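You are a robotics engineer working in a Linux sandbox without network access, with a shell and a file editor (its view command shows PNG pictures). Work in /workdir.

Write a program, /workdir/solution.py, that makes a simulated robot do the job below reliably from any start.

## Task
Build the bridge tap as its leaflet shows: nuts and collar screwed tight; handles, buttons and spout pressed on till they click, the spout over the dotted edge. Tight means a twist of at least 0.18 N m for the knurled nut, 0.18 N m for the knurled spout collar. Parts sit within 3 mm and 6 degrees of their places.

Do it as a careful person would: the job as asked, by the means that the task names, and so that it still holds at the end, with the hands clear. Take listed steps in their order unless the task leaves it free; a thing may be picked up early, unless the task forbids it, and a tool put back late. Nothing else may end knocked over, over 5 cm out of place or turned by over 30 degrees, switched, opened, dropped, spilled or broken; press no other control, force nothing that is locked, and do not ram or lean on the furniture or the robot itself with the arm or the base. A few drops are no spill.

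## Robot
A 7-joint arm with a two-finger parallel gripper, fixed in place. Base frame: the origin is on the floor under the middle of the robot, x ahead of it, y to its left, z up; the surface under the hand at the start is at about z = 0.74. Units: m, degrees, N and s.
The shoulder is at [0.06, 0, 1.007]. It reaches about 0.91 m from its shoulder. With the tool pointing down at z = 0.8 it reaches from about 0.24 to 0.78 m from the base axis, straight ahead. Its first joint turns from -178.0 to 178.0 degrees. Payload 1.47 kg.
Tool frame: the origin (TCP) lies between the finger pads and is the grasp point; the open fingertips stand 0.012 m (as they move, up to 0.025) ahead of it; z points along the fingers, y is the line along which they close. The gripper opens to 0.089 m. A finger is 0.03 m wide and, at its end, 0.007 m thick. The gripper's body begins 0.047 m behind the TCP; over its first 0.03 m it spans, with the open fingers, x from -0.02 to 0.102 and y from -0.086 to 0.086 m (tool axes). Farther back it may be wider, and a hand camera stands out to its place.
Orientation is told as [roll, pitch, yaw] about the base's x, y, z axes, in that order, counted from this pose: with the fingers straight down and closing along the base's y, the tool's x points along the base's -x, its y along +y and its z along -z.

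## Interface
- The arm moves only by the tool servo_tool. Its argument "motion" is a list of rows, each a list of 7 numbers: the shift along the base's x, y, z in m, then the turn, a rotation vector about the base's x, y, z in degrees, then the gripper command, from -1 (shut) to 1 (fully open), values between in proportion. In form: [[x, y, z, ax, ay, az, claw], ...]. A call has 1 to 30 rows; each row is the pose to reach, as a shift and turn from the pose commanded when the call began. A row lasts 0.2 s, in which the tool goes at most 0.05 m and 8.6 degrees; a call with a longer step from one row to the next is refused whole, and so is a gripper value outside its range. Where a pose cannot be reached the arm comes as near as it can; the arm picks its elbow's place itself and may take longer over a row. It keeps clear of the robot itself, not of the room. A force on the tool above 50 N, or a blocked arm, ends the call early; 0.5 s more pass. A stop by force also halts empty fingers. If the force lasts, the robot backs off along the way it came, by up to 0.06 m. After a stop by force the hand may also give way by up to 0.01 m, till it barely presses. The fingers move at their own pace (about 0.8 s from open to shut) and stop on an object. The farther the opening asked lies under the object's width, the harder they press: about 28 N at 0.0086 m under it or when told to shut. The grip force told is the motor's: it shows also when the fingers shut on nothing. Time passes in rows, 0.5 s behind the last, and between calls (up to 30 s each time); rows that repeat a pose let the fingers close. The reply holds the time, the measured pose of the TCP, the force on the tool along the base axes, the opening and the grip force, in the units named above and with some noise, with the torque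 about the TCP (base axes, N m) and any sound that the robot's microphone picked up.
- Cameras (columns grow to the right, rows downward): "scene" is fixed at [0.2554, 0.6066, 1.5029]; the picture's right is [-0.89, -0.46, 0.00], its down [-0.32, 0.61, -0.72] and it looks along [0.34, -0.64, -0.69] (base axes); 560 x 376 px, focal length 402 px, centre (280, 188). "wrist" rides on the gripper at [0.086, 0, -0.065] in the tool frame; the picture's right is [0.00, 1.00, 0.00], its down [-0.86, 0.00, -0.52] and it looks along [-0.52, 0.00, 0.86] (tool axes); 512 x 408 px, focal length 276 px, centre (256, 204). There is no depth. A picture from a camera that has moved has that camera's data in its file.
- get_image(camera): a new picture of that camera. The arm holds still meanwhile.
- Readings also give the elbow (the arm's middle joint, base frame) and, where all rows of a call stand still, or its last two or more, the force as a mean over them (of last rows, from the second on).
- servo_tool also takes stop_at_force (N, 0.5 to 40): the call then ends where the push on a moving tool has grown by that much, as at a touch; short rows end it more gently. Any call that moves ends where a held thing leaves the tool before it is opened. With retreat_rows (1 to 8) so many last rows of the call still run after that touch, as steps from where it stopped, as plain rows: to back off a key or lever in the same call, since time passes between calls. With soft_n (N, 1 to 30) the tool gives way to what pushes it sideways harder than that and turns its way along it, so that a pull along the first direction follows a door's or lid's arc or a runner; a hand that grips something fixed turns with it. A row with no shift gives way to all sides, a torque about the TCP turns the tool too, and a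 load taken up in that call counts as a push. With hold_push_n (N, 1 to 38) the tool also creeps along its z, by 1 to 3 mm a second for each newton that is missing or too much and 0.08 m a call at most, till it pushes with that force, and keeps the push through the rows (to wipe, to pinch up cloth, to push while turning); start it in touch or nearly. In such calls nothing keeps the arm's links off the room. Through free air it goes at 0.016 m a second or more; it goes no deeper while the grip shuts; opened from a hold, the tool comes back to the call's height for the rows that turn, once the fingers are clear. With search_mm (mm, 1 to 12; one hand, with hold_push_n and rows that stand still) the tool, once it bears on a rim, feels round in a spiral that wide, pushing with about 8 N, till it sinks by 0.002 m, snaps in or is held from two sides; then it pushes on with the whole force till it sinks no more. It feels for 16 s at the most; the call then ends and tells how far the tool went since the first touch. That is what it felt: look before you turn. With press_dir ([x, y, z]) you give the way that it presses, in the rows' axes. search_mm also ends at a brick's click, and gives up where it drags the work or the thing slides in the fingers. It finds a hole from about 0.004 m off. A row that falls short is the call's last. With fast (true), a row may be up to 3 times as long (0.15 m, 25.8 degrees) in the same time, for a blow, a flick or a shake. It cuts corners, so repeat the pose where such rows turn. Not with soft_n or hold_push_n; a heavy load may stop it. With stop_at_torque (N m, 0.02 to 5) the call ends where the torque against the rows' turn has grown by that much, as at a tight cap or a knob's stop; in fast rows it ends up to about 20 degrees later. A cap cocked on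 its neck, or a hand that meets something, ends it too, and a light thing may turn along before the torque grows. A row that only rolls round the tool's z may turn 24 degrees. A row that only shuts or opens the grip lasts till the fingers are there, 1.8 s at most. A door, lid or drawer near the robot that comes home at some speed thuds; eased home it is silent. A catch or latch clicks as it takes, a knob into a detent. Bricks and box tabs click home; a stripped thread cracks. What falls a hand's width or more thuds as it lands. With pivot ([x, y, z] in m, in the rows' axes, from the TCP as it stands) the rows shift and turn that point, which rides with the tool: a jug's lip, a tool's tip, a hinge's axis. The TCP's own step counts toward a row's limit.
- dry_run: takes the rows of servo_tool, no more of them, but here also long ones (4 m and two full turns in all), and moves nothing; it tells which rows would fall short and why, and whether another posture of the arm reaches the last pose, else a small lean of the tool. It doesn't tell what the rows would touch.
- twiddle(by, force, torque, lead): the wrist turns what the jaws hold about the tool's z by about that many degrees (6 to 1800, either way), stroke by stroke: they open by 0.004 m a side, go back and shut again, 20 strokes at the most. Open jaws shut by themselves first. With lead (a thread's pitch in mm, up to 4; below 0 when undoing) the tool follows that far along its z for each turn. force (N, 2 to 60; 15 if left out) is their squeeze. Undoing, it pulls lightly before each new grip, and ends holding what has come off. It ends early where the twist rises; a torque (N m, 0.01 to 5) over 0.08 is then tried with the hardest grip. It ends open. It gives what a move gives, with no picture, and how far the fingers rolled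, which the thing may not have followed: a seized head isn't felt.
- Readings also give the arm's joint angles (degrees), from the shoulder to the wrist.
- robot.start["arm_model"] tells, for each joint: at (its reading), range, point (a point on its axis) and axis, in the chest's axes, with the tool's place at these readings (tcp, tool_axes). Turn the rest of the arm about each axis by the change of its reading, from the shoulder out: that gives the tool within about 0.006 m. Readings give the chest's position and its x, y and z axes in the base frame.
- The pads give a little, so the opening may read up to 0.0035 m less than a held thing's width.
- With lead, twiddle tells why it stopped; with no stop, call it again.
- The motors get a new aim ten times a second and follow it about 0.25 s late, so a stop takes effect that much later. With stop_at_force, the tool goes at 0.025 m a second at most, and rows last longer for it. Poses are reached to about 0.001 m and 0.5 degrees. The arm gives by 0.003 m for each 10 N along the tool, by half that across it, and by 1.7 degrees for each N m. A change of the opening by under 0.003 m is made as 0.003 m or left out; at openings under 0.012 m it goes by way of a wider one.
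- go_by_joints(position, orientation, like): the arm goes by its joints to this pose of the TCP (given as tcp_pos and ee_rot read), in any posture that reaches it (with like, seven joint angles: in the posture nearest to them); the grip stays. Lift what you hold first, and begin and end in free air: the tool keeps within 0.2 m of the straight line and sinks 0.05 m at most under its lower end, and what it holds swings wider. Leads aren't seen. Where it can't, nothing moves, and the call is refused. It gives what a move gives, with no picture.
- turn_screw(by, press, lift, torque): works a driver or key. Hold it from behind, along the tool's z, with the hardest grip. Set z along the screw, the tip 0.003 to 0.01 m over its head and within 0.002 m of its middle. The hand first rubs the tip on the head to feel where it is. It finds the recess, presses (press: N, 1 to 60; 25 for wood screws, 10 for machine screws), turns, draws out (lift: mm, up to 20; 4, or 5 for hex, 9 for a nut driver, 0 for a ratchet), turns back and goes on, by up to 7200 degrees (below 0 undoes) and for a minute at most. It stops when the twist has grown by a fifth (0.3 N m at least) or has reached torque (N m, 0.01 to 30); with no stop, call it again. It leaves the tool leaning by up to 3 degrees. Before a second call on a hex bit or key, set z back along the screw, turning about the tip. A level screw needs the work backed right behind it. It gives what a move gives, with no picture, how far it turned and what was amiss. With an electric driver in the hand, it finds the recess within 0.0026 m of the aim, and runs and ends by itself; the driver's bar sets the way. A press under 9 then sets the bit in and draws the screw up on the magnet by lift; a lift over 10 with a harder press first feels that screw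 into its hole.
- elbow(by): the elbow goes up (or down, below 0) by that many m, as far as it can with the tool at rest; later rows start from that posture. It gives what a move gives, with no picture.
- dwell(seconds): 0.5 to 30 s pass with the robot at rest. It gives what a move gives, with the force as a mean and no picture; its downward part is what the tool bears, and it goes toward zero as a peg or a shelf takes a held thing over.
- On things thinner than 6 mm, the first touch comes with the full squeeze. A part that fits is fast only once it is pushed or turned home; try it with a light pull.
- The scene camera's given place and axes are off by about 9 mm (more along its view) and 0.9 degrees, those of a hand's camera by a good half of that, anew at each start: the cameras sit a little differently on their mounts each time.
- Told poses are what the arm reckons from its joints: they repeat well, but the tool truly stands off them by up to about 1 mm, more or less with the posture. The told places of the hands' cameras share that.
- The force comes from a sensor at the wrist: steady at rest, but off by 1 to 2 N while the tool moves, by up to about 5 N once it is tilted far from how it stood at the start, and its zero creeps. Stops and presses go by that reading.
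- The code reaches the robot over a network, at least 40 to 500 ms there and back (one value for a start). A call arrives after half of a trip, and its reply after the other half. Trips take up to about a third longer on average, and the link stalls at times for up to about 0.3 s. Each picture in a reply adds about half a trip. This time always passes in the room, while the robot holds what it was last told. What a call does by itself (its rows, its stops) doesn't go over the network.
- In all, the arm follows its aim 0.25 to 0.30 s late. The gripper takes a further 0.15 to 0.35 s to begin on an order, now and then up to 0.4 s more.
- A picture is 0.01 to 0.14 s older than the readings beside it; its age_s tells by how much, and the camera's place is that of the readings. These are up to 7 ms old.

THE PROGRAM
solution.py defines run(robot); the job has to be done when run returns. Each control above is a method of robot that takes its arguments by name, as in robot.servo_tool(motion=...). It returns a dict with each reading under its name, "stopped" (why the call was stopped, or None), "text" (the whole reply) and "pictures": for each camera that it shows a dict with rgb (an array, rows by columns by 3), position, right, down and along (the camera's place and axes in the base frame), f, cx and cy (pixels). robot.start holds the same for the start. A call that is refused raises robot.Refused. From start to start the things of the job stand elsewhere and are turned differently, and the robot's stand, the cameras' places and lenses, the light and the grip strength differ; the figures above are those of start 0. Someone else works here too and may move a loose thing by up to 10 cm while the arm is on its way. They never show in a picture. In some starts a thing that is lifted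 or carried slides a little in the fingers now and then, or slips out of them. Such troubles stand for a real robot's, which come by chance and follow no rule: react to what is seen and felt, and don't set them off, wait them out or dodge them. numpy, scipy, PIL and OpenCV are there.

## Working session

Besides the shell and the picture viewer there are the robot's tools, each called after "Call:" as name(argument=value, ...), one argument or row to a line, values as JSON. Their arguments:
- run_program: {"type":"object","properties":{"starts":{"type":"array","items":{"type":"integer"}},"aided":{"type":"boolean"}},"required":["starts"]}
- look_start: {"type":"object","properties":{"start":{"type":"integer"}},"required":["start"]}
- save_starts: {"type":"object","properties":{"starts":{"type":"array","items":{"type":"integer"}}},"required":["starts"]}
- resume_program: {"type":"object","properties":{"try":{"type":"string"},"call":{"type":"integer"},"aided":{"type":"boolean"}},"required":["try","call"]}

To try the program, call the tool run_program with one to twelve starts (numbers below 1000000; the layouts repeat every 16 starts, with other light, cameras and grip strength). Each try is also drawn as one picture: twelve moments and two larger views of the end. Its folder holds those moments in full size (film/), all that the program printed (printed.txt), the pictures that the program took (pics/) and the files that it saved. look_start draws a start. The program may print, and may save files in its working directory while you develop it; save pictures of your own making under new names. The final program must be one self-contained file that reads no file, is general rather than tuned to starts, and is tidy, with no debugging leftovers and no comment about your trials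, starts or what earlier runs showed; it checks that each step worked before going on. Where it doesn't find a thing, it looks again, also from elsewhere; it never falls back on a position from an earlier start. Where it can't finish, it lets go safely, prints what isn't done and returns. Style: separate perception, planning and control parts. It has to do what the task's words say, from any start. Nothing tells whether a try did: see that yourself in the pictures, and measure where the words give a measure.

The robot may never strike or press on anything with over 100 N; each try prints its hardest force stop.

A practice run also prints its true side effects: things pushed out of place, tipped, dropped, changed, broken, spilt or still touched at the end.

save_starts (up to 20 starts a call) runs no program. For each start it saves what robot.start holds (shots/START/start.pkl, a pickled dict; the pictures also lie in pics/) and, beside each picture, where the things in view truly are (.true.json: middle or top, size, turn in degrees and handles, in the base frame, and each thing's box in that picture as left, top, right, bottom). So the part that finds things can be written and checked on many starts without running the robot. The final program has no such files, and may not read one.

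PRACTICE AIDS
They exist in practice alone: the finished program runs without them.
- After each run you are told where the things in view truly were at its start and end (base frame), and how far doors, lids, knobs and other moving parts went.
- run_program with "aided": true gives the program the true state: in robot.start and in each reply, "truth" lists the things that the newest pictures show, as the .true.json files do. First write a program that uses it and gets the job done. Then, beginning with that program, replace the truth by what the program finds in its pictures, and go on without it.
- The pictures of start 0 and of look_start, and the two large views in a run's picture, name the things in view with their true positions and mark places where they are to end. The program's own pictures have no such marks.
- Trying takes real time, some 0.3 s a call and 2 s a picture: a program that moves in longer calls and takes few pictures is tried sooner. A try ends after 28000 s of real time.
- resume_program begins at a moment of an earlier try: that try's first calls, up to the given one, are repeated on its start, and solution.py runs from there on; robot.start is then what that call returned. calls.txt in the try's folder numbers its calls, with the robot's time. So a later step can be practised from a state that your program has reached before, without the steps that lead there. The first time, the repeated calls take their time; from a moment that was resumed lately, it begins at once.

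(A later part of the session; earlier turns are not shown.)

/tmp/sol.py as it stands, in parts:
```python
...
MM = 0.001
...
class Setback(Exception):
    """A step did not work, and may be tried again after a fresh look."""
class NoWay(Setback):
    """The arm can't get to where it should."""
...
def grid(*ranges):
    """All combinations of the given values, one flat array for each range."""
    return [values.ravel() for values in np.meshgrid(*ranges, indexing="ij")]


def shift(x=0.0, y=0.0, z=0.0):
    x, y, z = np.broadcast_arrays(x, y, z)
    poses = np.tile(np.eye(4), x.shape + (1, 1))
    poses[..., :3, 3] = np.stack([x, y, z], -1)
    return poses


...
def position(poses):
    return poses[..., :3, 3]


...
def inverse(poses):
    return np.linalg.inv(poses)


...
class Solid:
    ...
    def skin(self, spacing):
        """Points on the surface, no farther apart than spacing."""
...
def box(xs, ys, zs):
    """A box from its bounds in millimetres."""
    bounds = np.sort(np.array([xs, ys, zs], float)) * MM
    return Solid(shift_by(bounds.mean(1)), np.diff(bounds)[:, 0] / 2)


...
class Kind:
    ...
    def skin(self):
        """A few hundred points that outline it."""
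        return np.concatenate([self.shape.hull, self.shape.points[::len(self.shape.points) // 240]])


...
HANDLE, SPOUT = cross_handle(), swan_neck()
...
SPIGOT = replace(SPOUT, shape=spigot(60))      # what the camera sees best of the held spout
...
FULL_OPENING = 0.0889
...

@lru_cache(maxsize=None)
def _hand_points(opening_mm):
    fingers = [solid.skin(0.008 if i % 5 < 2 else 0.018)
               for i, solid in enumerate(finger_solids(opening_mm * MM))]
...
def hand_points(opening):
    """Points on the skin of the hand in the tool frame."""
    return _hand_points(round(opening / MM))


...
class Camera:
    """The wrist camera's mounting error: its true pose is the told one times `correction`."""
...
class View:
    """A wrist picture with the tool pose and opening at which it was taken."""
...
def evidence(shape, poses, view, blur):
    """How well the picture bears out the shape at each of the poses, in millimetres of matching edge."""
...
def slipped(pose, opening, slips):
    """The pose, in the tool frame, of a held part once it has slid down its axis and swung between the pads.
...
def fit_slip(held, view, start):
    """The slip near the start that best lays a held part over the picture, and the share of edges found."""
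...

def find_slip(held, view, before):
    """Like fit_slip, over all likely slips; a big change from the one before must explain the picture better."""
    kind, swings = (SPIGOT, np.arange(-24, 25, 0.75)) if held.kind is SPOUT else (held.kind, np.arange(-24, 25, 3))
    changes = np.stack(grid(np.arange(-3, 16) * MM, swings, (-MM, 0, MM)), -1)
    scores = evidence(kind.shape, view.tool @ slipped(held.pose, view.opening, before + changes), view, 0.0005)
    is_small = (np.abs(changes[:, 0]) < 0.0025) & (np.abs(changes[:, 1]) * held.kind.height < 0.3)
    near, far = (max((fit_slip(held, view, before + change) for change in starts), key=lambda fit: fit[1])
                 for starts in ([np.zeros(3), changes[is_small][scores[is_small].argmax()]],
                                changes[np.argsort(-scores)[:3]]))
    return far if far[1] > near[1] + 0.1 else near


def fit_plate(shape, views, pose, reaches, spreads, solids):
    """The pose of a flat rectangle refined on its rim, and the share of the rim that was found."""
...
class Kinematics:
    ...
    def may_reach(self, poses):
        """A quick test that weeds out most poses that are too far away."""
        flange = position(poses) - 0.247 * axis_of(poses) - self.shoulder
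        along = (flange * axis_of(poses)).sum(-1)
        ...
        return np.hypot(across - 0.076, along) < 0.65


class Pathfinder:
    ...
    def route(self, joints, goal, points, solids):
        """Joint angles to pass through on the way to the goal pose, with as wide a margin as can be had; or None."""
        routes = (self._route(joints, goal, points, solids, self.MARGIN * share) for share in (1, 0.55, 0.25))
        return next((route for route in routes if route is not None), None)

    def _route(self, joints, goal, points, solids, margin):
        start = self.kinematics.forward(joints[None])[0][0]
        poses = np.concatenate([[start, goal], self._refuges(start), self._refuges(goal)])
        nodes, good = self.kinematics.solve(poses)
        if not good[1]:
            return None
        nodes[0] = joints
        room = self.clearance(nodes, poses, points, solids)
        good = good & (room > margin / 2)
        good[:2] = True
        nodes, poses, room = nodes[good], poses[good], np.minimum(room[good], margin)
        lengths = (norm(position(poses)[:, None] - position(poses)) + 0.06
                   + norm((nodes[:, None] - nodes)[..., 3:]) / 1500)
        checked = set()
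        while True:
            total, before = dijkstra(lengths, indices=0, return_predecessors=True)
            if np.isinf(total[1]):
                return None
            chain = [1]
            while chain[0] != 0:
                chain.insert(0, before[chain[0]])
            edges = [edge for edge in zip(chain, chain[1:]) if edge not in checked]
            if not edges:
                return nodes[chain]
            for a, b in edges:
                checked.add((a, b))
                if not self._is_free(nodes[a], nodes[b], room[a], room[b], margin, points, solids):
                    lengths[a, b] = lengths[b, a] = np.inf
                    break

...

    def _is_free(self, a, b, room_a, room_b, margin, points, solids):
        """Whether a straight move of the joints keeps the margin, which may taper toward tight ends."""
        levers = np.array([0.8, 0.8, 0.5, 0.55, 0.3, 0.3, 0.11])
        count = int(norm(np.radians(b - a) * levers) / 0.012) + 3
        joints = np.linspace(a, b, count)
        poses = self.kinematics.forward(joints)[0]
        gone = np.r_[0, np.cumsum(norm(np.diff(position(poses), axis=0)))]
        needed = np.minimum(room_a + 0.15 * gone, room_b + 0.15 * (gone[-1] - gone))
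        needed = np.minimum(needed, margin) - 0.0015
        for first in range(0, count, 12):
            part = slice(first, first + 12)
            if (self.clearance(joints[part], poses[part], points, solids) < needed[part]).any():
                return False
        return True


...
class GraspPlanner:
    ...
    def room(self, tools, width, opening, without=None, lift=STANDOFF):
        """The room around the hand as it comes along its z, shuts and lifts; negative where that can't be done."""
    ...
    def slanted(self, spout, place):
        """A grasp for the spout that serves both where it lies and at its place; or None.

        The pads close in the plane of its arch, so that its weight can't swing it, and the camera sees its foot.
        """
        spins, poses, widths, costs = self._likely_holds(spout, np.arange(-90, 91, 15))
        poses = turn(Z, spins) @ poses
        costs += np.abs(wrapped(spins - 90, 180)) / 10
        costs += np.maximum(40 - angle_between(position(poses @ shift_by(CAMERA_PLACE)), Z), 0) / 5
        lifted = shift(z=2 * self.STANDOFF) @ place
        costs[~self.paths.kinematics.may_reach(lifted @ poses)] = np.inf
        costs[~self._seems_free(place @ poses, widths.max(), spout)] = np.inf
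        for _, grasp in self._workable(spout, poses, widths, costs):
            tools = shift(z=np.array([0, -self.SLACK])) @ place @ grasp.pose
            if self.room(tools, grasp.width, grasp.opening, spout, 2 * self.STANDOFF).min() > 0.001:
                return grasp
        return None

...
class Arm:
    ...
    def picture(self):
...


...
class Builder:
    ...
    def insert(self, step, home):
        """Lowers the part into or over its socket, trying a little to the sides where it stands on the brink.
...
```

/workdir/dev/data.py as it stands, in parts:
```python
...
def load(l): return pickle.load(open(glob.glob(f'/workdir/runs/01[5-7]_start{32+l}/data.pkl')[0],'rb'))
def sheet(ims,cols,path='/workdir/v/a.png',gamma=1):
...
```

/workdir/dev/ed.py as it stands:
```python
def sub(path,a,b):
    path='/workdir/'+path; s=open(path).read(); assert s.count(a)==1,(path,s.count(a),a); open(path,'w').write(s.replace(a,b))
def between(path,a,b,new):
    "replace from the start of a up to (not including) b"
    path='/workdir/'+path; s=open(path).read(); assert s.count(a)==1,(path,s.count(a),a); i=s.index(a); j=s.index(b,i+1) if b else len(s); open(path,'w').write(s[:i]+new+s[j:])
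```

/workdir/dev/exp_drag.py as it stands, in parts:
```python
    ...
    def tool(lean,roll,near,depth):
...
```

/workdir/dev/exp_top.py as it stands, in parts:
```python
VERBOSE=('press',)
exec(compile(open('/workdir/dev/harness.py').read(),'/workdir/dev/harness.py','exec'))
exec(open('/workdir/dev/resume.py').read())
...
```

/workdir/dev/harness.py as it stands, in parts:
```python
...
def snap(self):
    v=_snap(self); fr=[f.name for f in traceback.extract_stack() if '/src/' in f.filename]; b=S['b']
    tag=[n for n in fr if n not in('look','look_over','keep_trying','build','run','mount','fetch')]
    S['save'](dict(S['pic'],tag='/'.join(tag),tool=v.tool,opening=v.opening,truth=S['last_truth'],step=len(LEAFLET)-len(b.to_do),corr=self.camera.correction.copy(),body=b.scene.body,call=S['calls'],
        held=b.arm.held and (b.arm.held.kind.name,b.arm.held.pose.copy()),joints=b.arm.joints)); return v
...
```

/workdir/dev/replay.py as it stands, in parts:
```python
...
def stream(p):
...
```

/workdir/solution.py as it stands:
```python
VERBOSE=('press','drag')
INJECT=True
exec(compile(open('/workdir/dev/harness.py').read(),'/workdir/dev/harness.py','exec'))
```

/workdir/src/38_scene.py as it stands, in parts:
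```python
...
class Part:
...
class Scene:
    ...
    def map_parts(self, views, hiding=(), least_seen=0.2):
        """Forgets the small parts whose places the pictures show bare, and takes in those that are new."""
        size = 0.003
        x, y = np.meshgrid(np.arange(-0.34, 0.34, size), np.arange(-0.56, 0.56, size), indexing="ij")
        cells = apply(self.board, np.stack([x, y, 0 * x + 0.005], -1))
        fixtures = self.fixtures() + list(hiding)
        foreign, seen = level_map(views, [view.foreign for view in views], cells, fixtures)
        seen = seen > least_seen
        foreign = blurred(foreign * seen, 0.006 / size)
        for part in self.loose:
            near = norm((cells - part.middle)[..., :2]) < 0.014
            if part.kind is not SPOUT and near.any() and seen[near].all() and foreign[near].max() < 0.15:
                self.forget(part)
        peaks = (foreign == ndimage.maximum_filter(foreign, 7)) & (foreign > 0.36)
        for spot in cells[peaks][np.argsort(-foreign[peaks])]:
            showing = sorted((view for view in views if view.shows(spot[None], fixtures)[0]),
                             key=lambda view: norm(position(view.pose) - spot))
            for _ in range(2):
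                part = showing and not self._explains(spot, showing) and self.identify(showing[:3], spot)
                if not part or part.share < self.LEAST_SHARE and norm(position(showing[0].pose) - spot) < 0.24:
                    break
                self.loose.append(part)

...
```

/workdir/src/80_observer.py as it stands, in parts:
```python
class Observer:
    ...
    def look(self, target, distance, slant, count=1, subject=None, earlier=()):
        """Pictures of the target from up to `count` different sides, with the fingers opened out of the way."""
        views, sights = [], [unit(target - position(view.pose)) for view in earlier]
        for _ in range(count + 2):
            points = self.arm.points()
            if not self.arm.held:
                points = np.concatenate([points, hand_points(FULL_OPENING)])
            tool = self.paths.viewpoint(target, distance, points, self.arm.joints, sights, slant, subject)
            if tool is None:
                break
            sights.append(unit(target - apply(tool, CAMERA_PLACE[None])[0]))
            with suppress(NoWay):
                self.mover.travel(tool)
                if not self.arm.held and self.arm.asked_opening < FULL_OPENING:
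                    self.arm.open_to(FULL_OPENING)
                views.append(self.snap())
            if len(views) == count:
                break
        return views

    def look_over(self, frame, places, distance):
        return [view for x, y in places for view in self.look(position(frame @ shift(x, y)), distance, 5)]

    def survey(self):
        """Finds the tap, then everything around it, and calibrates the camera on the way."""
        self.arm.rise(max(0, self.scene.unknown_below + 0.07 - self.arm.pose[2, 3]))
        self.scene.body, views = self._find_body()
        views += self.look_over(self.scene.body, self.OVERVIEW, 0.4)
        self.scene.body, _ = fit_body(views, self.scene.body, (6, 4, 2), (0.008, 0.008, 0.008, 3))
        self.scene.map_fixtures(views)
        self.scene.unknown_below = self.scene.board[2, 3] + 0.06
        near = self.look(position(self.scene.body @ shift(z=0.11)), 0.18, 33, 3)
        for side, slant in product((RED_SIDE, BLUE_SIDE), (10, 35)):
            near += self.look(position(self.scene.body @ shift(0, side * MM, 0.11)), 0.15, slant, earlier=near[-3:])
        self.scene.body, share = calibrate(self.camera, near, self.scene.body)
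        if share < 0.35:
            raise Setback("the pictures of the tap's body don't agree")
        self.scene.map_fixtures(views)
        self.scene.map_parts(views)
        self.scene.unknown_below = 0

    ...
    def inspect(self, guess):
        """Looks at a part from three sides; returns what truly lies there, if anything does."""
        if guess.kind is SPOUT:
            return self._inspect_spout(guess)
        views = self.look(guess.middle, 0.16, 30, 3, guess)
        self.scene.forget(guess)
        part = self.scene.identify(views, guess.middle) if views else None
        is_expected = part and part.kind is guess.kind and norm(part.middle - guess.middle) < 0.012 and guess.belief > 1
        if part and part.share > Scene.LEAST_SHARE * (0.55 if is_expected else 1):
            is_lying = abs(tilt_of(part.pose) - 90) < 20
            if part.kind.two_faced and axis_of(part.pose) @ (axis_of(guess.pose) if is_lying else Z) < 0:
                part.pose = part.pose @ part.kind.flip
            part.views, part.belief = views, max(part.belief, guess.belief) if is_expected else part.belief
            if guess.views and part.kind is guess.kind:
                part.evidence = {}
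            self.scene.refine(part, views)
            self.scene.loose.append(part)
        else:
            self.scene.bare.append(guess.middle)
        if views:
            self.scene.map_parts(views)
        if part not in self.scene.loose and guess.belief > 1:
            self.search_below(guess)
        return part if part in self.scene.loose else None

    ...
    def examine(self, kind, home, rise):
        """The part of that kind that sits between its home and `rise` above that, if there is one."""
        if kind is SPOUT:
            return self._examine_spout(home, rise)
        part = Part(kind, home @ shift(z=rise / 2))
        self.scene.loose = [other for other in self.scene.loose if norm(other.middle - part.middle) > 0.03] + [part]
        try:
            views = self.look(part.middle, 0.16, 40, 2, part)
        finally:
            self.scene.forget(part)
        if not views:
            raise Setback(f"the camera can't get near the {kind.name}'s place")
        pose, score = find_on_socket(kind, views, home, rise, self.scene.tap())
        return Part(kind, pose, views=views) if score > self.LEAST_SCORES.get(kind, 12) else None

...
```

```bash
cd /workdir/dev; cat > t_x.py <<'E'
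from replay import *
H=pickle.load(open('/workdir/v/held.pkl','rb'))
for f in sorted(glob.glob('/workdir/runs/033*/shots.pkl')):
    H+=[dict(s,name=f.split('/')[-2]) for s in stream(f) if s.get('held') and s['held'][0]=='spout' and 'hover' in s['tag']]
pickle.dump(H,open('/workdir/v/held2.pkl','wb'))
for s in H:
    cam=Camera(); cam.correction=s['corr']; v=View(s,cam,s['tool'],s['opening']); held=Part(SPOUT,s['held'][1])
    t=[t for t in s['truth'] or [] if 'swan' in t['name']]
    if inverse(held.pose)[2,3]>.14: continue
    near=fit_slip(held,v,np.zeros(3))
    ch=np.stack(grid(np.arange(-6,16)*MM,np.arange(-24,25,.75),(-MM,0,MM)),-1); sc=evidence(SPIGOT.shape,v.tool@slipped(held.pose,v.opening,ch),v,.0005)
    picks=[]
    for i in np.argsort(-sc):
        if all(abs(ch[i,1]-ch[j,1])>2 for j in picks): picks.append(i)
        if len(picks)==5: break
    far=max((fit_slip(held,v,ch[i]) for i in picks),key=lambda f:f[1]); cur=find_slip(held,v,np.zeros(3))
    f=lambda r:'%5.1f %5.1f s%.2f'%(r[0][0]*1e3,r[0][1],r[1])
    print(s['name'][-8:],'tilt',t and t[0]['tilt'],'z%.0f'%(inverse(held.pose)[2,3]*1e3),'near',f(near),'far',f(far),'cur',f(cur))
E
OMP_NUM_THREADS=1 python3 t_x.py
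```

```text
_start50 tilt 3 z137 near  -0.0   0.7 s0.22 far  -6.0   3.2 s0.42 cur  -2.0  -1.4 s0.39
_start50 tilt 1 z118 near  -1.0  -0.2 s0.67 far  -1.1  -0.0 s0.67 cur  -1.0  -0.2 s0.67
_start55 tilt 1 z118 near  -0.7   0.5 s0.40 far  -2.9   0.6 s0.59 cur  -2.9   0.5 s0.61
_start56 tilt 1 z118 near   0.6   0.3 s0.32 far  -3.5   0.1 s0.64 cur  -3.4  -0.0 s0.66
_start72 tilt 0 z115 near   0.7  -0.3 s0.37 far  -1.0  -0.7 s0.68 cur  -0.9  -0.8 s0.67
_start75 tilt 1 z118 near   0.7  -0.4 s0.32 far  -1.1  -0.7 s0.60 cur  -1.1  -0.7 s0.60
_start76 tilt 0 z116 near   0.0  -0.1 s0.69 far   0.1  -0.2 s0.71 cur   0.0  -0.1 s0.71
_start77 tilt 0 z125 near   0.6   0.0 s0.74 far   0.9  -0.2 s0.75 cur   0.6   0.0 s0.74
_start84 tilt 4 z125 near   0.4  -0.3 s0.31 far   1.4   3.0 s0.60 cur   2.0   2.6 s0.60
_start89 tilt 0 z125 near  -0.5  -1.0 s0.70 far  -0.4  -1.0 s0.72 cur  -0.5  -1.0 s0.70
_start94 tilt 0 z114 near  -0.5  -0.6 s0.67 far  -0.5  -0.6 s0.64 cur  -0.5  -0.6 s0.67
start100 tilt 1 z125 near  -1.0  -0.4 s0.70 far  -1.1  -0.4 s0.69 cur  -1.0  -0.4 s0.70
start100 tilt 26 z116 near  -0.2   0.7 s0.16 far  -6.4  27.0 s0.62 cur  -3.9  22.7 s0.40
start100 tilt 0 z114 near  -0.7  -0.2 s0.36 far  -2.8  -0.1 s0.67 cur  -2.8  -0.1 s0.67
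start101 tilt 4 z118 near   0.2  -1.1 s0.31 far   0.8   2.8 s0.62 cur   0.9   2.7 s0.62
start103 tilt 1 z125 near   0.5  -0.4 s0.71 far   0.7  -0.5 s0.71 cur   0.7  -0.5 s0.71
start103 tilt 1 z114 near   0.5  -0.5 s0.35 far  -1.3  -0.7 s0.73 cur  -1.3  -0.7 s0.73
_start96 tilt 0 z125 near  -0.7  -0.7 s0.71 far  -0.9  -0.6 s0.71 cur  -0.9  -0.6 s0.71
_start96 tilt 0 z116 near  -0.3   0.5 s0.38 far  -2.5   0.6 s0.75 cur  -2.5   0.6 s0.75
_start96 tilt 0 z114 near  -0.4  -0.6 s0.48 far  -2.2  -0.9 s0.75 cur  -2.3  -0.7 s0.74
_start98 tilt 0 z136 near  -0.1   0.0 s0.27 far  -0.6  -0.8 s0.56 cur  -0.6  -0.8 s0.56
_start98 tilt 0 z132 near   0.5  -0.0 s0.32 far  -1.8   0.1 s0.64 cur  -1.7  -0.1 s0.64
_start99 tilt 0 z118 near  -0.1  -0.4 s0.57 far  -0.2  -0.3 s0.59 cur  -0.1  -0.4 s0.57
_start99 tilt 1 z132 near   0.2  -0.8 s0.34 far  -2.4  -0.5 s0.63 cur  -2.4  -0.5 s0.63
start129 tilt 1 z136 near  -0.6  -0.5 s0.55 far  -0.3  -0.7 s0.56 cur  -0.5  -0.6 s0.56
start130 tilt 3 z125 near  -0.2   0.1 s0.17 far  15.0   3.9 s0.43 cur  15.6   3.7 s0.45
start130 tilt 3 z114 near   0.1  -0.1 s0.43 far  -0.7   2.6 s0.56 cur  -0.6   2.5 s0.56
start130 tilt 4 z114 near  -0.6   0.3 s0.36 far   4.5   3.8 s0.60 cur   1.6   0.3 s0.40
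start130 tilt 0 z114 near  -0.1   0.1 s0.39 far  -1.8  -0.1 s0.67 cur  -1.9  -0.1 s0.68
start131 tilt 1 z118 near  -0.0   0.3 s0.69 far  -0.0   0.3 s0.69 cur  -0.0   0.3 s0.69
start131 tilt 1 z114 near  -0.9   0.1 s0.72 far  -0.9   0.1 s0.71 cur  -0.9   0.1 s0.72
start132 tilt 3 z125 near   0.3  -0.6 s0.43 far   2.1   2.4 s0.63 cur   2.8   1.9 s0.66
start132 tilt 0 z114 near  -0.5  -0.3 s0.28 far  -2.4  -0.5 s0.65 cur  -2.5  -0.4 s0.64
start132 tilt 3 z114 near   0.4  -0.1 s0.48 far  -0.3   2.2 s0.70 cur  -0.2   2.1 s0.70
start132 tilt 1 z114 near  -0.1   0.3 s0.34 far  -1.9   0.0 s0.66 cur  -1.9   0.0 s0.66
start135 tilt 1 z125 near   0.0  -1.2 s0.48 far   0.6  -1.6 s0.44 cur   0.0  -1.2 s0.48
start135 tilt 1 z114 near  -0.3  -0.2 s0.21 far  -1.7  -0.5 s0.50 cur  -1.7  -0.5 s0.52
start143 tilt 7 z114 near   0.0   0.3 s0.46 far  -2.9   7.5 s0.53 cur   0.0   0.3 s0.46
start143 tilt 0 z114 near  -0.8  -0.6 s0.61 far  -1.3  -0.2 s0.71 cur  -1.4  -0.1 s0.69
start147 tilt 1 z118 near  -0.9  -0.4 s0.69 far  -0.9  -0.4 s0.70 cur  -0.9  -0.4 s0.70
start147 tilt 0 z114 near  -0.5  -0.6 s0.52 far  -2.2  -0.9 s0.78 cur  -2.3  -0.8 s0.77
start148 tilt 1 z125 near   0.2   0.5 s0.22 far  15.7   0.7 s0.52 cur  14.5   1.2 s0.58
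start148 tilt 0 z114 near  -0.5   0.1 s0.73 far  -0.6   0.3 s0.75 cur  -0.5   0.1 s0.73
start150 tilt 0 z122 near   0.4  -0.7 s0.30 far  -0.9  -1.3 s0.51 cur  -1.0  -1.2 s0.55
start150 tilt 1 z114 near  -0.4  -0.2 s0.60 far   2.4  -2.4 s0.56 cur  -0.4  -0.2 s0.60
start151 tilt 0 z125 near  -0.3  -0.7 s0.66 far   0.0  -1.0 s0.65 cur  -0.4  -0.6 s0.66
start151 tilt 0 z121 near  -0.3  -0.7 s0.22 far  -2.6  -0.5 s0.64 cur  -2.7  -0.4 s0.63
```

```bash
cd /workdir; cat > /tmp/e.py <<'E'
import sys; sys.path.insert(0,'/workdir/dev')
from ed import *
between('src/36_search.py','def find_slip(',None,'''def find_slip(held, view, before):
    """Like fit_slip, over all likely slips; a big change from the one before must explain the picture better."""
    kind, least_slide, pace, margin = (SPIGOT, -6, 0.75, 0.02) if held.kind is SPOUT else (held.kind, -3, 3, 0.1)
    changes = np.stack(grid(np.arange(least_slide, 16) * MM, np.arange(-24, 25, pace), (-MM, 0, MM)), -1)
    scores = evidence(kind.shape, view.tool @ slipped(held.pose, view.opening, before + changes), view, 0.0005)
    changes = changes[np.argsort(-scores)]
    is_small = (np.abs(changes[:, 0]) < 0.0025) & (np.abs(changes[:, 1]) * held.kind.height < 0.3)
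    best_of_each_swing = np.sort(np.unique(np.round(changes[:, 1] / 3), return_index=True)[1])
    near, far = (max((fit_slip(held, view, before + change) for change in starts), key=lambda fit: fit[1])
                 for starts in ([np.zeros(3), changes[is_small][0]], changes[best_of_each_swing[:5]]))
    return far if far[1] > near[1] + margin else near

''')
sub('src/58_grasps.py','''        The pads close in the plane of its arch, so that its weight can't swing it, and the camera sees its foot.
''','''        The pads close on the straight tube, in the plane of the arch so that its weight can't swing it,
        and the camera sees its foot.
''')
sub('src/58_grasps.py','''        costs[~self.paths.kinematics.may_reach(lifted @ poses)] = np.inf
''','''        costs[~self.paths.kinematics.may_reach(lifted @ poses) | (poses[:, 2, 3] > self.BELOW_ARCH)] = np.inf
''')
sub('src/58_grasps.py','''    YAWS =''','''    BELOW_ARCH = 0.14        # the height on the spout up to which the TCP keeps the pads off its bend
    YAWS =''')
sub('src/80_observer.py','''                points = np.concatenate([points, hand_points(FULL_OPENING)])
''','''                points = np.concatenate([points, hand_points(FULL_OPENING), JAW_SPACE])
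''')
sub('src/25_hand.py','''

@lru_cache(maxsize=None)''','''JAW_SPACE = box((-15, 15), (-36, 36), (-30, 12)).skin(0.012)      # points between the open fingers


@lru_cache(maxsize=None)''')
sub('src/55_paths.py','''        routes = (self._route(joints, goal, points, solids, self.MARGIN * share) for share in (1, 0.55, 0.25))
''','''        routes = (self._route(joints, goal, points, solids, self.MARGIN * share, taper)
                  for share, taper in ((1, 0.15), (0.55, 0.15), (0.25, 0.15), (0.4, 0.03)))
''')
sub('src/55_paths.py','def _route(self, joints, goal, points, solids, margin):','def _route(self, joints, goal, points, solids, margin, taper):')
sub('src/55_paths.py','room[a], room[b], margin, points, solids):\n                    lengths','room[a], room[b], margin, taper, points, solids):\n                    lengths')
sub('src/55_paths.py','def _is_free(self, a, b, room_a, room_b, margin, points, solids):','def _is_free(self, a, b, room_a, room_b, margin, taper, points, solids):')
sub('src/55_paths.py','room_a + 0.15 * gone, room_b + 0.15 * (gone','room_a + taper * gone, room_b + taper * (gone')
sub('src/80_observer.py','''        if views:
            self.scene.map_parts(views)
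''','''        self.scene.map_parts(views)
''')
sub('src/38_scene.py','''        size = 0.003
        x, y = np.meshgrid(np.arange(-0.34''','''        if not views:
            return
        size = 0.003
        x, y = np.meshgrid(np.arange(-0.34''')
E
python3 /tmp/e.py; python3 dev/build.py /tmp/sol.py; cat dev/t_plan.py; grep -n "self.look(" src/*.py | cut -c1-140
```

```text
undefined set()
unused ['_', 'run']
foreign attrs on own objects set()
2601 lines; long: 0
from base import *
import os
TIPS={SEAT:5.5,RED_CARTRIDGE:32,BLUE_CARTRIDGE:32,NUT:2,SHROUD:3,HANDLE:23,RED_BUTTON:6,BLUE_BUTTON:6,BUSH:6,COLLAR:8}
def scene_of(l):
    d,cam=calibrated(l); V=views(d,cam,'high'); sc=Scene(); sc.body=d['body']; sc.map_fixtures(V); sc.unknown_below=0; f=f'/workdir/v/parts{l}.pkl'
    if not os.path.exists(f):
        out=[]
        for i,t in enumerate(d['parts']):
            k=KIND[t['name']]; W=[v for v,s in zip(views(d,cam,f'close {i} '),[s for s in d['shots'] if s['tag'].startswith(f'close {i} ')]) if truth_at(s,t)]
            if len(W)<2:
                c=np.array(t['centre']); W=sorted([View(s,cam,s['tool'],s['opening']) for s in d['shots'] if truth_at(s,t)],key=lambda v:norm(position(v.pose)-c)); W=[v for v in W if v.shows(c[None],sc.fixtures())[0]][:3]
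            p=Part(k,recognise(k,W,np.array(t['centre']),sc.ground())[0]); sc.refine(p,W); out.append((t['name'],p.pose,t['tilt']))
        pickle.dump(out,open(f,'wb'))
    for n,P,t in pickle.load(open(f,'rb')): sc.loose.append(Part(KIND[n],P)); sc.loose[-1].true_tilt=t
    return d,sc
if __name__=='__main__':
  for l in map(int,sys.argv[1:]):
    d,sc=scene_of(l); kin=Kinematics(d['start']); gp=GraspPlanner(Pathfinder(kin,sc)); J=np.zeros(7); print('layout',l)
    for k in SMALL_KINDS:
        for p in [p for p in sc.loose if p.kind is k]:
            t0=time.time(); msg=''
            for it in range(4):
                g=gp.upright(p,TIPS[k]*MM,J) if p.stands else None
                if g: msg+=' direct'+' TIGHT'*bool(g.opening-g.width<.01); break
                msg+=' [tilt %.0f R %.2f'%(tilt_of(p.pose),norm((p.middle-kin.shoulder)[:2])); r=gp.restanding(p)
                if r is None and sc.loose[0].kind is SPOUT and sc.loose[0].pose[2,3]>0: msg+=' SPOUT AWAY'; r=gp.restanding(sc.loose[0]); msg+=str(r and (position(inverse(sc.board)@r[1]).round(2),lean_of(r[0].pose).round(),position(r[0].pose))); sc.loose[0].pose=r[1]; r=gp.restanding(p)
                if r is None: msg+=' FAIL]'; break
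                g,pl=r; loc=apply(inverse(g.pose),k.shape.middle[None])[0]
                msg+=' w%.0f gap%.0f pick %.0f place %.0f ->%.0f aloft %.0f mid(%.0f,%.0f)]'%(g.width*1e3,(g.opening-g.width)*1e3,180-tilt_of(p.pose@g.pose),180-tilt_of(pl@g.pose),tilt_of(pl),gap_under(k,pl[None],sc.ground())[0]*1e3,loc[0]*1e3,(tip_reach(g.width)-loc[2])*1e3)
                tl=tilt_of(pl); rt=0 if tl<20 else 90 if abs(tl-90)<20 else tl
                pl=placed_at(turn_by(unit(np.cross(axis_of(pl),Z)+1e-9*X)*(tl-rt))@pl,position(pl)); p.pose=shift(z=-gap_under(k,pl[None],sc.ground())[0])@pl
            if 'AWAY' in msg or 'FAIL' in msg or time.time()-t0>3: print('  ',k.name,'(%.0f)'%p.true_tilt,msg,'%.1fs'%(time.time()-t0))
            sc.loose.remove(p)
    t0=time.time(); p=sc.loose[0];  pl=sc.body@shift(z=.095)@turn(Z,180)
    sc.mounted=[Part(HANDLE,shift(0,y*MM,.138)) for y in(90,-90)]+[Part(COLLAR,shift(z=.114))]
    g=gp.slanted(p,pl); print('   spout',None if g is None else (position(g.pose)+axis_of(g.pose)*.02,axis_of(g.pose),g.pose[:3,0]),'%.1fs'%(time.time()-t0))
src/80_observer.py:39:        return [view for x, y in places for view in self.look(position(frame @ shift(x, y)), distance, 5)]
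src/80_observer.py:49:        near = self.look(position(self.scene.body @ shift(z=0.11)), 0.18, 33, 3)
src/80_observer.py:51:            near += self.look(position(self.scene.body @ shift(0, side * MM, 0.11)), 0.15, slant, earlier=near[-3:])
src/80_observer.py:67:            views += self.look(target, 0.4, 15, earlier=views[-1:])
src/80_observer.py:98:            views = self.look(position(middle), 0.19, 35, 3)
src/80_observer.py:116:        views = self.look(guess.middle, 0.16, 30, 3, guess)
src/80_observer.py:138:        views = self.look(part.middle, 0.115, 35, 3, part)
src/80_observer.py:145:                views = self.look(spout.middle, 0.3 + reach / 2, 15, 3, spout)
src/80_observer.py:148:            spout.views = self.look(spout.middle, 0.26, 45 if tilt_of(spout.pose) < 10 else 25, 3, spout)
src/80_observer.py:165:            self.scene.map_parts(self.look(spot, 0.3, 15, 3))
src/80_observer.py:191:            views = self.look(part.middle, 0.16, 40, 2, part)
src/80_observer.py:209:        views = self.look(position(home) + 0.15 * Z, 0.3, 45, 3, known)
src/80_observer.py:233:        views = self.look(position(before), 0.36, 15, 3)
```

```bash
cd /workdir; cat > /tmp/e.py <<'E'
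import sys; sys.path.insert(0,'/workdir/dev')
from ed import *
f='src/80_observer.py'
sub(f,'''    def look_over(self''','''    def must_see(self, *arguments):
        """Like look, where there is no going on without a picture."""
        views = self.look(*arguments)
        if not views:
            raise NoWay("the camera can't get to where it would see")
        return views

    def look_over(self''')
sub(f,'near = self.look(position(self.scene.body @ shift(z=0.11))','near = self.must_see(position(self.scene.body @ shift(z=0.11))')
sub(f,'views = self.look(spout.middle, 0.3 +','views = self.must_see(spout.middle, 0.3 +')
sub(f,'spout.views = self.look(','spout.views = self.must_see(')
sub(f,'views = self.look(part.middle, 0.16, 40, 2, part)','views = self.must_see(part.middle, 0.16, 40, 2, part)')
sub(f,'''        if not views:
            raise Setback(f"the camera can't get near the {kind.name}'s place")
''','')
sub(f,'''views = self.look(position(home) + 0.15 * Z, 0.3, 45, 3, known)
        if not views:
            raise Setback("the camera can't get near the spout's place")
''','''views = self.must_see(position(home) + 0.15 * Z, 0.3, 45, 3, known)
''')
sub('dev/harness.py',"not in('look','look_over'","not in('look','must_see','look_over'")
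E
python3 /tmp/e.py; python3 dev/build.py /tmp/sol.py; cd dev; (OMP_NUM_THREADS=1 python3 t_plan.py 0 1 2 3 4 5 6 7 > /tmp/p0.txt 2>&1 &  OMP_NUM_THREADS=1 python3 t_plan.py 8 9 10 11 12 13 14 15 > /tmp/p1.txt 2>&1; wait); cat /tmp/p0.txt /tmp/p1.txt | grep "layout\|spout\|FAIL\|Error" | cut -c1-130
```

```text
undefined set()
unused ['run', '_']
foreign attrs on own objects set()
2604 lines; long: 0
layout 0
   spout (array([-0.   , -0.003,  0.105]), array([ 0.   ,  0.5  , -0.866]), array([-0.   , -0.866, -0.5  ])) 1.4s
layout 1
   spout (array([0.   , 0.001, 0.107]), array([ 0.   ,  0.5  , -0.866]), array([-0.   , -0.866, -0.5  ])) 1.5s
layout 2
   spout (array([-0.   , -0.003,  0.105]), array([ 0.   ,  0.5  , -0.866]), array([-0.   , -0.866, -0.5  ])) 1.4s
layout 3
   spout (array([0.   , 0.006, 0.121]), array([ 0.   ,  0.707, -0.707]), array([-0.   , -0.707, -0.707])) 1.4s
layout 4
   spout (array([0.   , 0.001, 0.107]), array([ 0.   ,  0.5  , -0.866]), array([-0.   , -0.866, -0.5  ])) 1.0s
layout 5
   spout (array([-0.   , -0.003,  0.105]), array([ 0.   ,  0.5  , -0.866]), array([-0.   , -0.866, -0.5  ])) 0.6s
layout 6
   spout (array([0.   , 0.001, 0.107]), array([ 0.   ,  0.5  , -0.866]), array([-0.   , -0.866, -0.5  ])) 1.4s
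layout 7
   spout (array([0.   , 0.001, 0.107]), array([ 0.   ,  0.5  , -0.866]), array([-0.   , -0.866, -0.5  ])) 1.3s
layout 8
   spout (array([-0.   , -0.006,  0.1  ]), array([ 0.   ,  0.707, -0.707]), array([-0.   , -0.707, -0.707])) 0.4s
layout 9
   spout (array([0.   , 0.01 , 0.108]), array([ 0.   ,  0.707, -0.707]), array([-0.   , -0.707, -0.707])) 1.7s
layout 10
   knurled nut (0)  [tilt 0 R 0.86 SPOUT AWAY(array([ 0.16,  0.27, -0.  ]), np.float64(30.0), array([0.   , 0.019, 0.139])) FAIL] 
   red button (0)  [tilt 0 R 0.72 SPOUT AWAY(array([ 0.15,  0.33, -0.  ]), np.float64(90.0), array([0.   , 0.017, 0.11 ])) FAIL] 1
   spout (array([0.   , 0.009, 0.104]), array([-0.   , -0.5  , -0.866]), array([ 0.   ,  0.866, -0.5  ])) 0.2s
layout 11
   spout (array([0.   , 0.   , 0.109]), array([ 0.   ,  0.5  , -0.866]), array([-0.   , -0.866, -0.5  ])) 0.8s
layout 12
   spout (array([-0.   , -0.006,  0.1  ]), array([ 0.   ,  0.707, -0.707]), array([-0.   , -0.707, -0.707])) 0.4s
layout 13
   spout (array([-0.   , -0.003,  0.105]), array([ 0.   ,  0.5  , -0.866]), array([-0.   , -0.866, -0.5  ])) 0.9s
layout 14
   spout (array([-0.   , -0.006,  0.1  ]), array([ 0.   ,  0.707, -0.707]), array([-0.   , -0.707, -0.707])) 0.4s
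layout 15
   spout (array([-0.   , -0.006,  0.1  ]), array([ 0.   ,  0.707, -0.707]), array([-0.   , -0.707, -0.707])) 0.7s
```

```bash
cd /workdir; python3 dev/build.py; head -5 solution.py
```

```text
undefined set()
unused ['run', '_']
foreign attrs on own objects set()
2604 lines; long: 0
"""Builds the bridge tap from its kit of loose parts.

The file has six parts:
  geometry    poses and rotations
  models      the shapes of the kit and of the hand
```

Call:
run_program(
  starts=[154,152],
)

```text
start 154: the program ran to its end; ended at 2482 s after 1189 calls; force stops 0; side effects: none; picture: runs/034_start154/film.png
truly, at the start (base frame, m): valve seat middle [0.548, -0.073, 0.757], turned 24.0 degrees; red tap cartridge middle [0.619, 0.408, 0.779], turned -13.0 degrees; valve shroud middle [0.708, 0.138, 0.765], turned -88.0 degrees; valve seat middle [0.505, 0.348, 0.757], turned 129.0 degrees; blue tap cartridge middle [0.782, 0.042, 0.752], turned 92.0 degrees; valve shroud middle [0.691, 0.387, 0.765], turned 107.0 degrees; spout bush middle [0.499, -0.025, 0.758], turned -137.0 degrees; knurled nut middle [0.742, -0.126, 0.755], turned -79.0 degrees; cross handle middle [0.654, -0.061, 0.766], turned -84.0 degrees; red index button middle [0.561, 0.519, 0.76], turned -119.0 degrees; knurled nut middle [0.719, 0.547, 0.758], turned -151.0 degrees; cross handle middle [0.605, 0.465, 0.766], turned 90.0 degrees; blue index button middle [0.741, -0.179, 0.748], turned -23.0 degrees; knurled spout collar middle [0.603, -0.13, 0.762], turned 120.0 degrees; swan neck spout middle [0.522, 0.465, 0.863], turned 180.0 degrees; tap leaflet middle [0.344, 0.293, 0.873], turned 87.0 degrees
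truly, at the end (base frame, m): valve shroud middle [0.61, 0.109, 0.865], turned -95.0 degrees; valve shroud middle [0.609, 0.289, 0.865], turned 65.0 degrees; spout bush middle [0.61, 0.199, 0.877], turned -113.0 degrees; cross handle middle [0.61, 0.11, 0.896], turned 0.0 degrees; red index button middle [0.61, 0.11, 0.912], turned -167.0 degrees; cross handle middle [0.61, 0.29, 0.896], turned 90.0 degrees; blue index button middle [0.61, 0.29, 0.912], turned 13.0 degrees; knurled spout collar middle [0.61, 0.2, 0.876], turned 158.0 degrees; swan neck spout middle [0.853, 0.321, 0.752], turned -124.0 degrees; tap body middle [0.61, 0.2, 0.814], turned 90.0 degrees; tap kit board middle [0.61, 0.2, 0.808], turned 90.0 degrees; tap leaflet middle [0.344, 0.293, 0.873], turned 87.0 degrees
mounted: valve seat (red side)
mounted: valve seat (blue side)
mounted: red cartridge (red side)
mounted: blue cartridge (blue side)
mounted: knurled nut (red side)
mounted: knurled nut (blue side)
mounted: valve shroud (red side)
mounted: valve shroud (blue side)
mounted: cross handle (red side)
mounted: cross handle (blue side)
mounted: red button (red side)
mounted: blue button (blue side)
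mounted: spout bush (middle)
mounted: spout collar (middle)
trying again, as the spout has slipped in the fingers
trying again, as the spout has slipped in the fingers
trying again, as a move fell short: out of reach
trying again, as a move fell short: out of reach
trying again, as a move fell short: out of reach
trying again, as a move fell short: out of reach
stopped, as the hand can't get clear; not done: spout (middle)

start 152: the program ran to its end; ended at 2056 s after 1078 calls; force stops 0; side effects: none; picture: runs/034_start152/film.png
truly, at the start (base frame, m): valve seat middle [0.539, 0.153, 0.757], turned -138.0 degrees; red tap cartridge middle [0.668, -0.194, 0.779], turned -65.0 degrees; valve shroud middle [0.645, 0.185, 0.765], turned -90.0 degrees; valve seat middle [0.797, -0.059, 0.745], turned -43.0 degrees; blue tap cartridge middle [0.54, 0.247, 0.779], turned -120.0 degrees; valve shroud middle [0.782, -0.276, 0.76], turned 77.0 degrees; spout bush middle [0.735, 0.113, 0.758], turned -43.0 degrees; knurled nut middle [0.61, 0.258, 0.758], turned 100.0 degrees; cross handle middle [0.534, 0.005, 0.766], turned -122.0 degrees; red index button middle [0.535, -0.184, 0.76], turned -56.0 degrees; knurled nut middle [0.52, -0.12, 0.758], turned -28.0 degrees; cross handle middle [0.647, -0.28, 0.766], turned -99.0 degrees; blue index button middle [0.675, 0.255, 0.76], turned -107.0 degrees; knurled spout collar middle [0.725, 0.275, 0.762], turned -90.0 degrees; swan neck spout middle [0.728, -0.265, 0.863], turned 0.0 degrees; tap body middle [0.64, 0.0, 0.814], turned -90.0 degrees
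truly, at the end (base frame, m): valve shroud middle [0.638, 0.091, 0.865], turned -99.0 degrees; valve shroud middle [0.638, -0.09, 0.865], turned 141.0 degrees; cross handle middle [0.639, -0.09, 0.896], turned -89.0 degrees; red index button middle [0.639, 0.09, 0.912], turned -43.0 degrees; cross handle middle [0.639, 0.09, 0.896], turned -89.0 degrees; blue index button middle [0.639, -0.09, 0.912], turned -142.0 degrees; knurled spout collar middle [0.639, 0.0, 0.876], turned 100.0 degrees; swan neck spout middle [0.584, 0.0, 0.955], turned -90.0 degrees; tap body middle [0.639, 0.0, 0.814], turned -90.0 degrees; tap kit board middle [0.64, 0.0, 0.808], turned -90.0 degrees; tap leaflet middle [0.933, -0.011, 0.873], turned -89.0 degrees
mounted: valve seat (red side)
mounted: valve seat (blue side)
mounted: red cartridge (red side)
mounted: blue cartridge (blue side)
mounted: knurled nut (red side)
mounted: knurled nut (blue side)
mounted: valve shroud (red side)
mounted: valve shroud (blue side)
mounted: cross handle (red side)
mounted: cross handle (blue side)
mounted: red button (red side)
mounted: blue button (blue side)
mounted: spout bush (middle)
mounted: spout collar (middle)
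mounted: spout (middle)
```

```bash
cd /workdir; ls runs/034_start154 runs/034_start154/film; ls runs/034_start154/pics | tail -24; tail -95 runs/034_start154/calls.txt | awk '{printf "%s %s %s | ", $1,$2,substr($4,1,5)}'
```

```text
runs/034_start154:
calls.txt
film
film.png
pics
printed.txt
solution.py

runs/034_start154/film:
00_0s.png
01_46s.png
02_137s.png
03_220s.png
04_341s.png
05_532s.png
06_826s.png
07_1039s.png
08_1316s.png
09_1622s.png
10_2105s.png
11_2482s.png
896_wrist.json
896_wrist.png
918_wrist.json
918_wrist.png
923_wrist.json
923_wrist.png
928_wrist.json
928_wrist.png
935_wrist.json
935_wrist.png
945_wrist.json
945_wrist.png
961_wrist.json
961_wrist.png
966_wrist.json
966_wrist.png
971_wrist.json
971_wrist.png
977_wrist.json
977_wrist.png
986_wrist.json
986_wrist.png
991_wrist.json
991_wrist.png
1095 2217.5 servo | 1096 2219.1 servo | 1097 2220.7 servo | 1098 2222.7 servo | 1099 2252.3 twidd | 1100 2283.0 twidd | 1101 2313.3 twidd | 1102 2326.7 twidd | 1103 2329.2 servo | 1104 2330.4 go_by | 1105 2331.9 servo | 1106 2333.5 servo | 1107 2333.8 get_i | 1108 2336.8 go_by | 1109 2338.4 servo | 1110 2338.7 get_i | 1111 2341.4 go_by | 1112 2343.1 go_by | 1113 2345.3 servo | 1114 2345.6 get_i | 1115 2348.6 go_by | 1116 2350.0 servo | 1117 2350.3 get_i | 1118 2353.2 go_by | 1119 2354.6 servo | 1120 2354.9 get_i | 1121 2358.2 servo | 1122 2361.0 go_by | 1123 2362.4 servo | 1124 2362.7 get_i | 1125 2365.2 servo | 1126 2366.8 servo | 1127 2368.4 servo | 1128 2371.4 servo | 1129 2373.0 servo | 1130 2374.7 servo | 1131 2376.3 servo | 1132 2377.9 servo | 1133 2379.4 servo | 1134 2382.4 servo | 1135 2385.1 go_by | 1136 2386.8 go_by | 1137 2388.5 go_by | 1138 2390.2 go_by | 1139 2391.4 go_by | 1140 2392.9 servo | 1141 2393.2 get_i | 1142 2396.8 servo | 1143 2399.7 go_by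 | 1144 2402.2 go_by | 1145 2403.9 go_by | 1146 2405.5 go_by | 1147 2406.9 servo | 1148 2410.1 servo | 1149 2412.1 servo | 1150 2413.6 servo | 1151 2416.0 servo | 1152 2417.8 go_by | 1153 2419.2 servo | 1154 2421.3 servo | 1155 2421.6 get_i | 1156 2424.5 go_by | 1157 2425.9 servo | 1158 2426.2 get_i | 1159 2429.1 go_by | 1160 2430.5 servo | 1161 2430.8 get_i | 1162 2433.5 servo | 1163 2435.5 go_by | 1164 2437.4 go_by | 1165 2438.6 go_by | 1166 2440.0 servo | 1167 2440.3 get_i | 1168 2442.9 servo | 1169 2446.0 servo | 1170 2447.6 servo | 1171 2449.3 servo | 1172 2450.9 servo | 1173 2452.3 servo | 1174 2453.8 servo | 1175 2456.8 servo | 1176 2459.0 go_by | 1177 2460.7 go_by | 1178 2462.5 go_by | 1179 2463.8 go_by | 1180 2465.2 servo | 1181 2465.5 get_i | 1182 2468.3 servo | 1183 2469.4 servo | 1184 2470.7 servo | 1185 2471.8 servo | 1186 2477.0 servo | 1187 2478.7 servo | 1188 2480.1 servo | 1189 2482.2 servo | 
```

View /workdir/runs/034_start154/film.png

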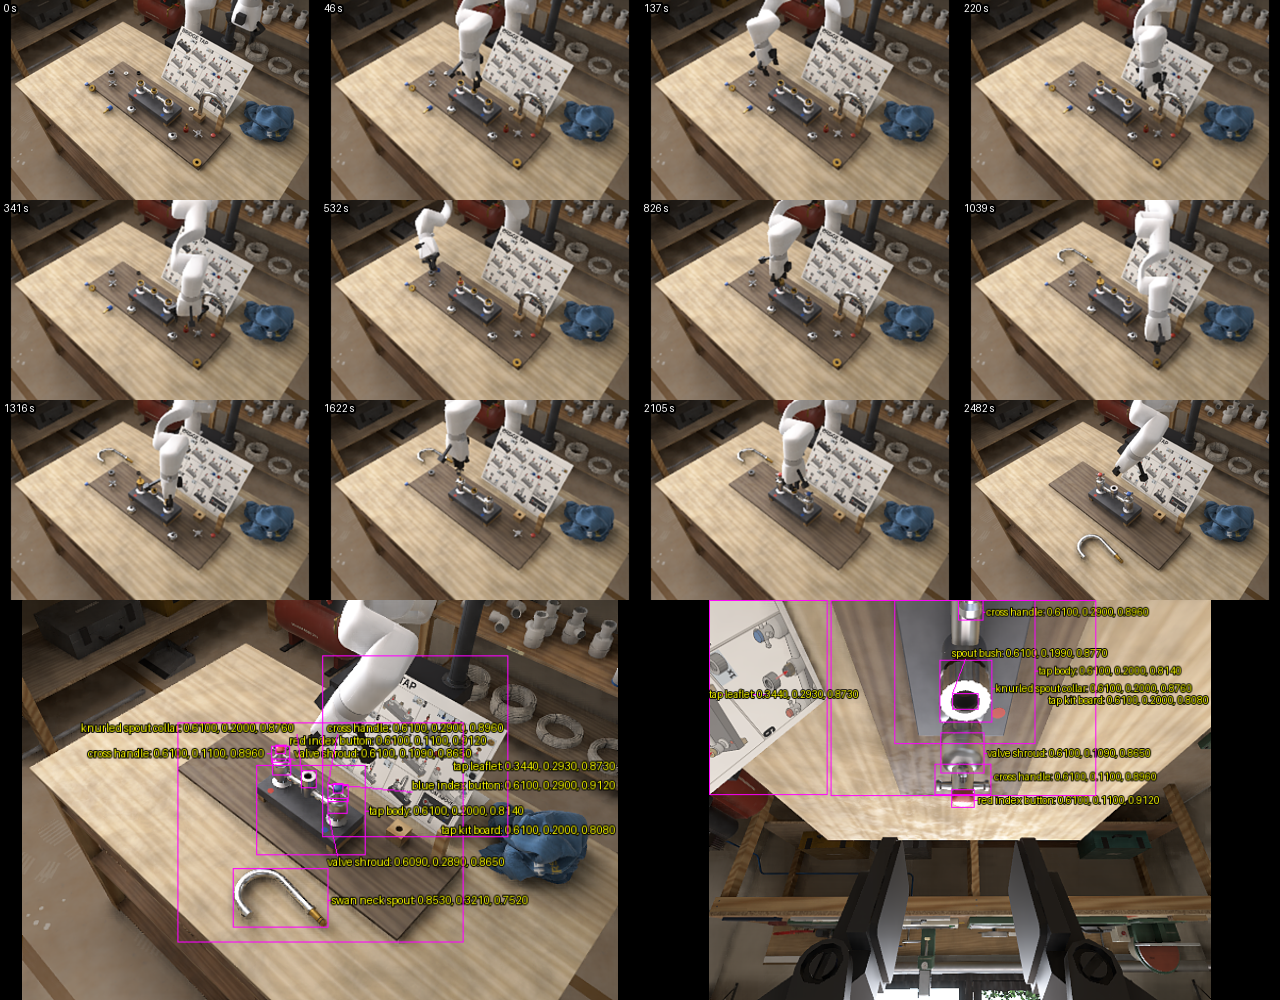

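```bash
cd /workdir/dev; cat > t_x.py <<'E'
from base import *
from PIL import Image
import json
ims=[]
for n in(1124,1141,1167,1181):
    p=f'/workdir/runs/034_start154/pics/{n}_wrist'; ims.append(np.array(Image.open(p+'.png').convert('RGB'))); print(json.load(open(p+'.json')))
sheet(ims,2)
E
OMP_NUM_THREADS=1 python3 t_x.py | cut -c1-400
```

```text
Traceback (most recent call last):
  File "/workdir/dev/t_x.py", line 6, in <module>
    p=f'/workdir/runs/034_start154/pics/{n}_wrist'; ims.append(np.array(Image.open(p+'.png').convert('RGB'))); print(json.load(open(p+'.json')))
                                                                        ~~~~~~~~~~^^^^^^^^^^
FileNotFoundError: [Errno 2] No such file or directory: '/workdir/runs/034_start154/pics/1124_wrist.png'
```

View /workdir/v/a.png

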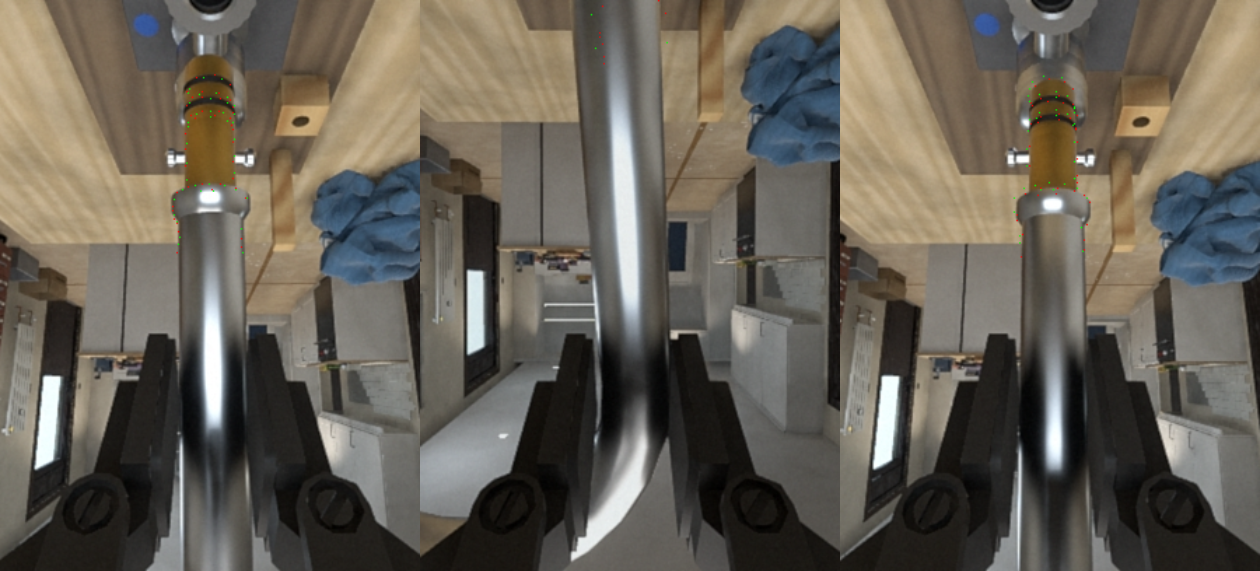

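```bash
cd /workdir; ls runs/034_start154/pics | grep png | sort -n | awk '{printf "%s ", $1}' | sed 's/_wrist.png//g' | cut -c1-1200; echo; grep -c get_image runs/034_start154/calls.txt; grep get_image runs/034_start154/calls.txt | tail -14 | awk '{printf "%s ", $1}'
```

```text
000_scene.png 000 006 010 013 017 021 026 030 035 038 042 046 049 053 058 061 066 073 077 082 086 089 093 098 109 114 130 134 138 143 149 155 161 166 175 184 189 207 210 218 221 226 231 242 248 295 298 301 306 316 334 337 341 345 355 362 408 411 414 419 427 443 446 449 453 461 467 486 489 494 497 504 508 512 516 523 552 555 558 577 581 585 590 600 615 618 621 626 635 641 660 663 667 672 675 679 689 694 710 713 717 721 725 729 740 754 757 760 764 774 781 798 801 805 808 811 815 825 830 868 871 877 881 891 896 918 923 928 935 945 961 966 971 977 986 991 1010 1013 1017 1021 1031 1036 1060 1063 1067 1070 1073 1076 1080 1090 1095 1132 1135 1139 1143 1153 1158 1175 1179 1183 1186 1189 1193 1210 1224 1227 1230 1236 1251 

168
1086 1091 1107 1110 1114 1117 1120 1124 1141 1155 1158 1161 1167 1181 
```

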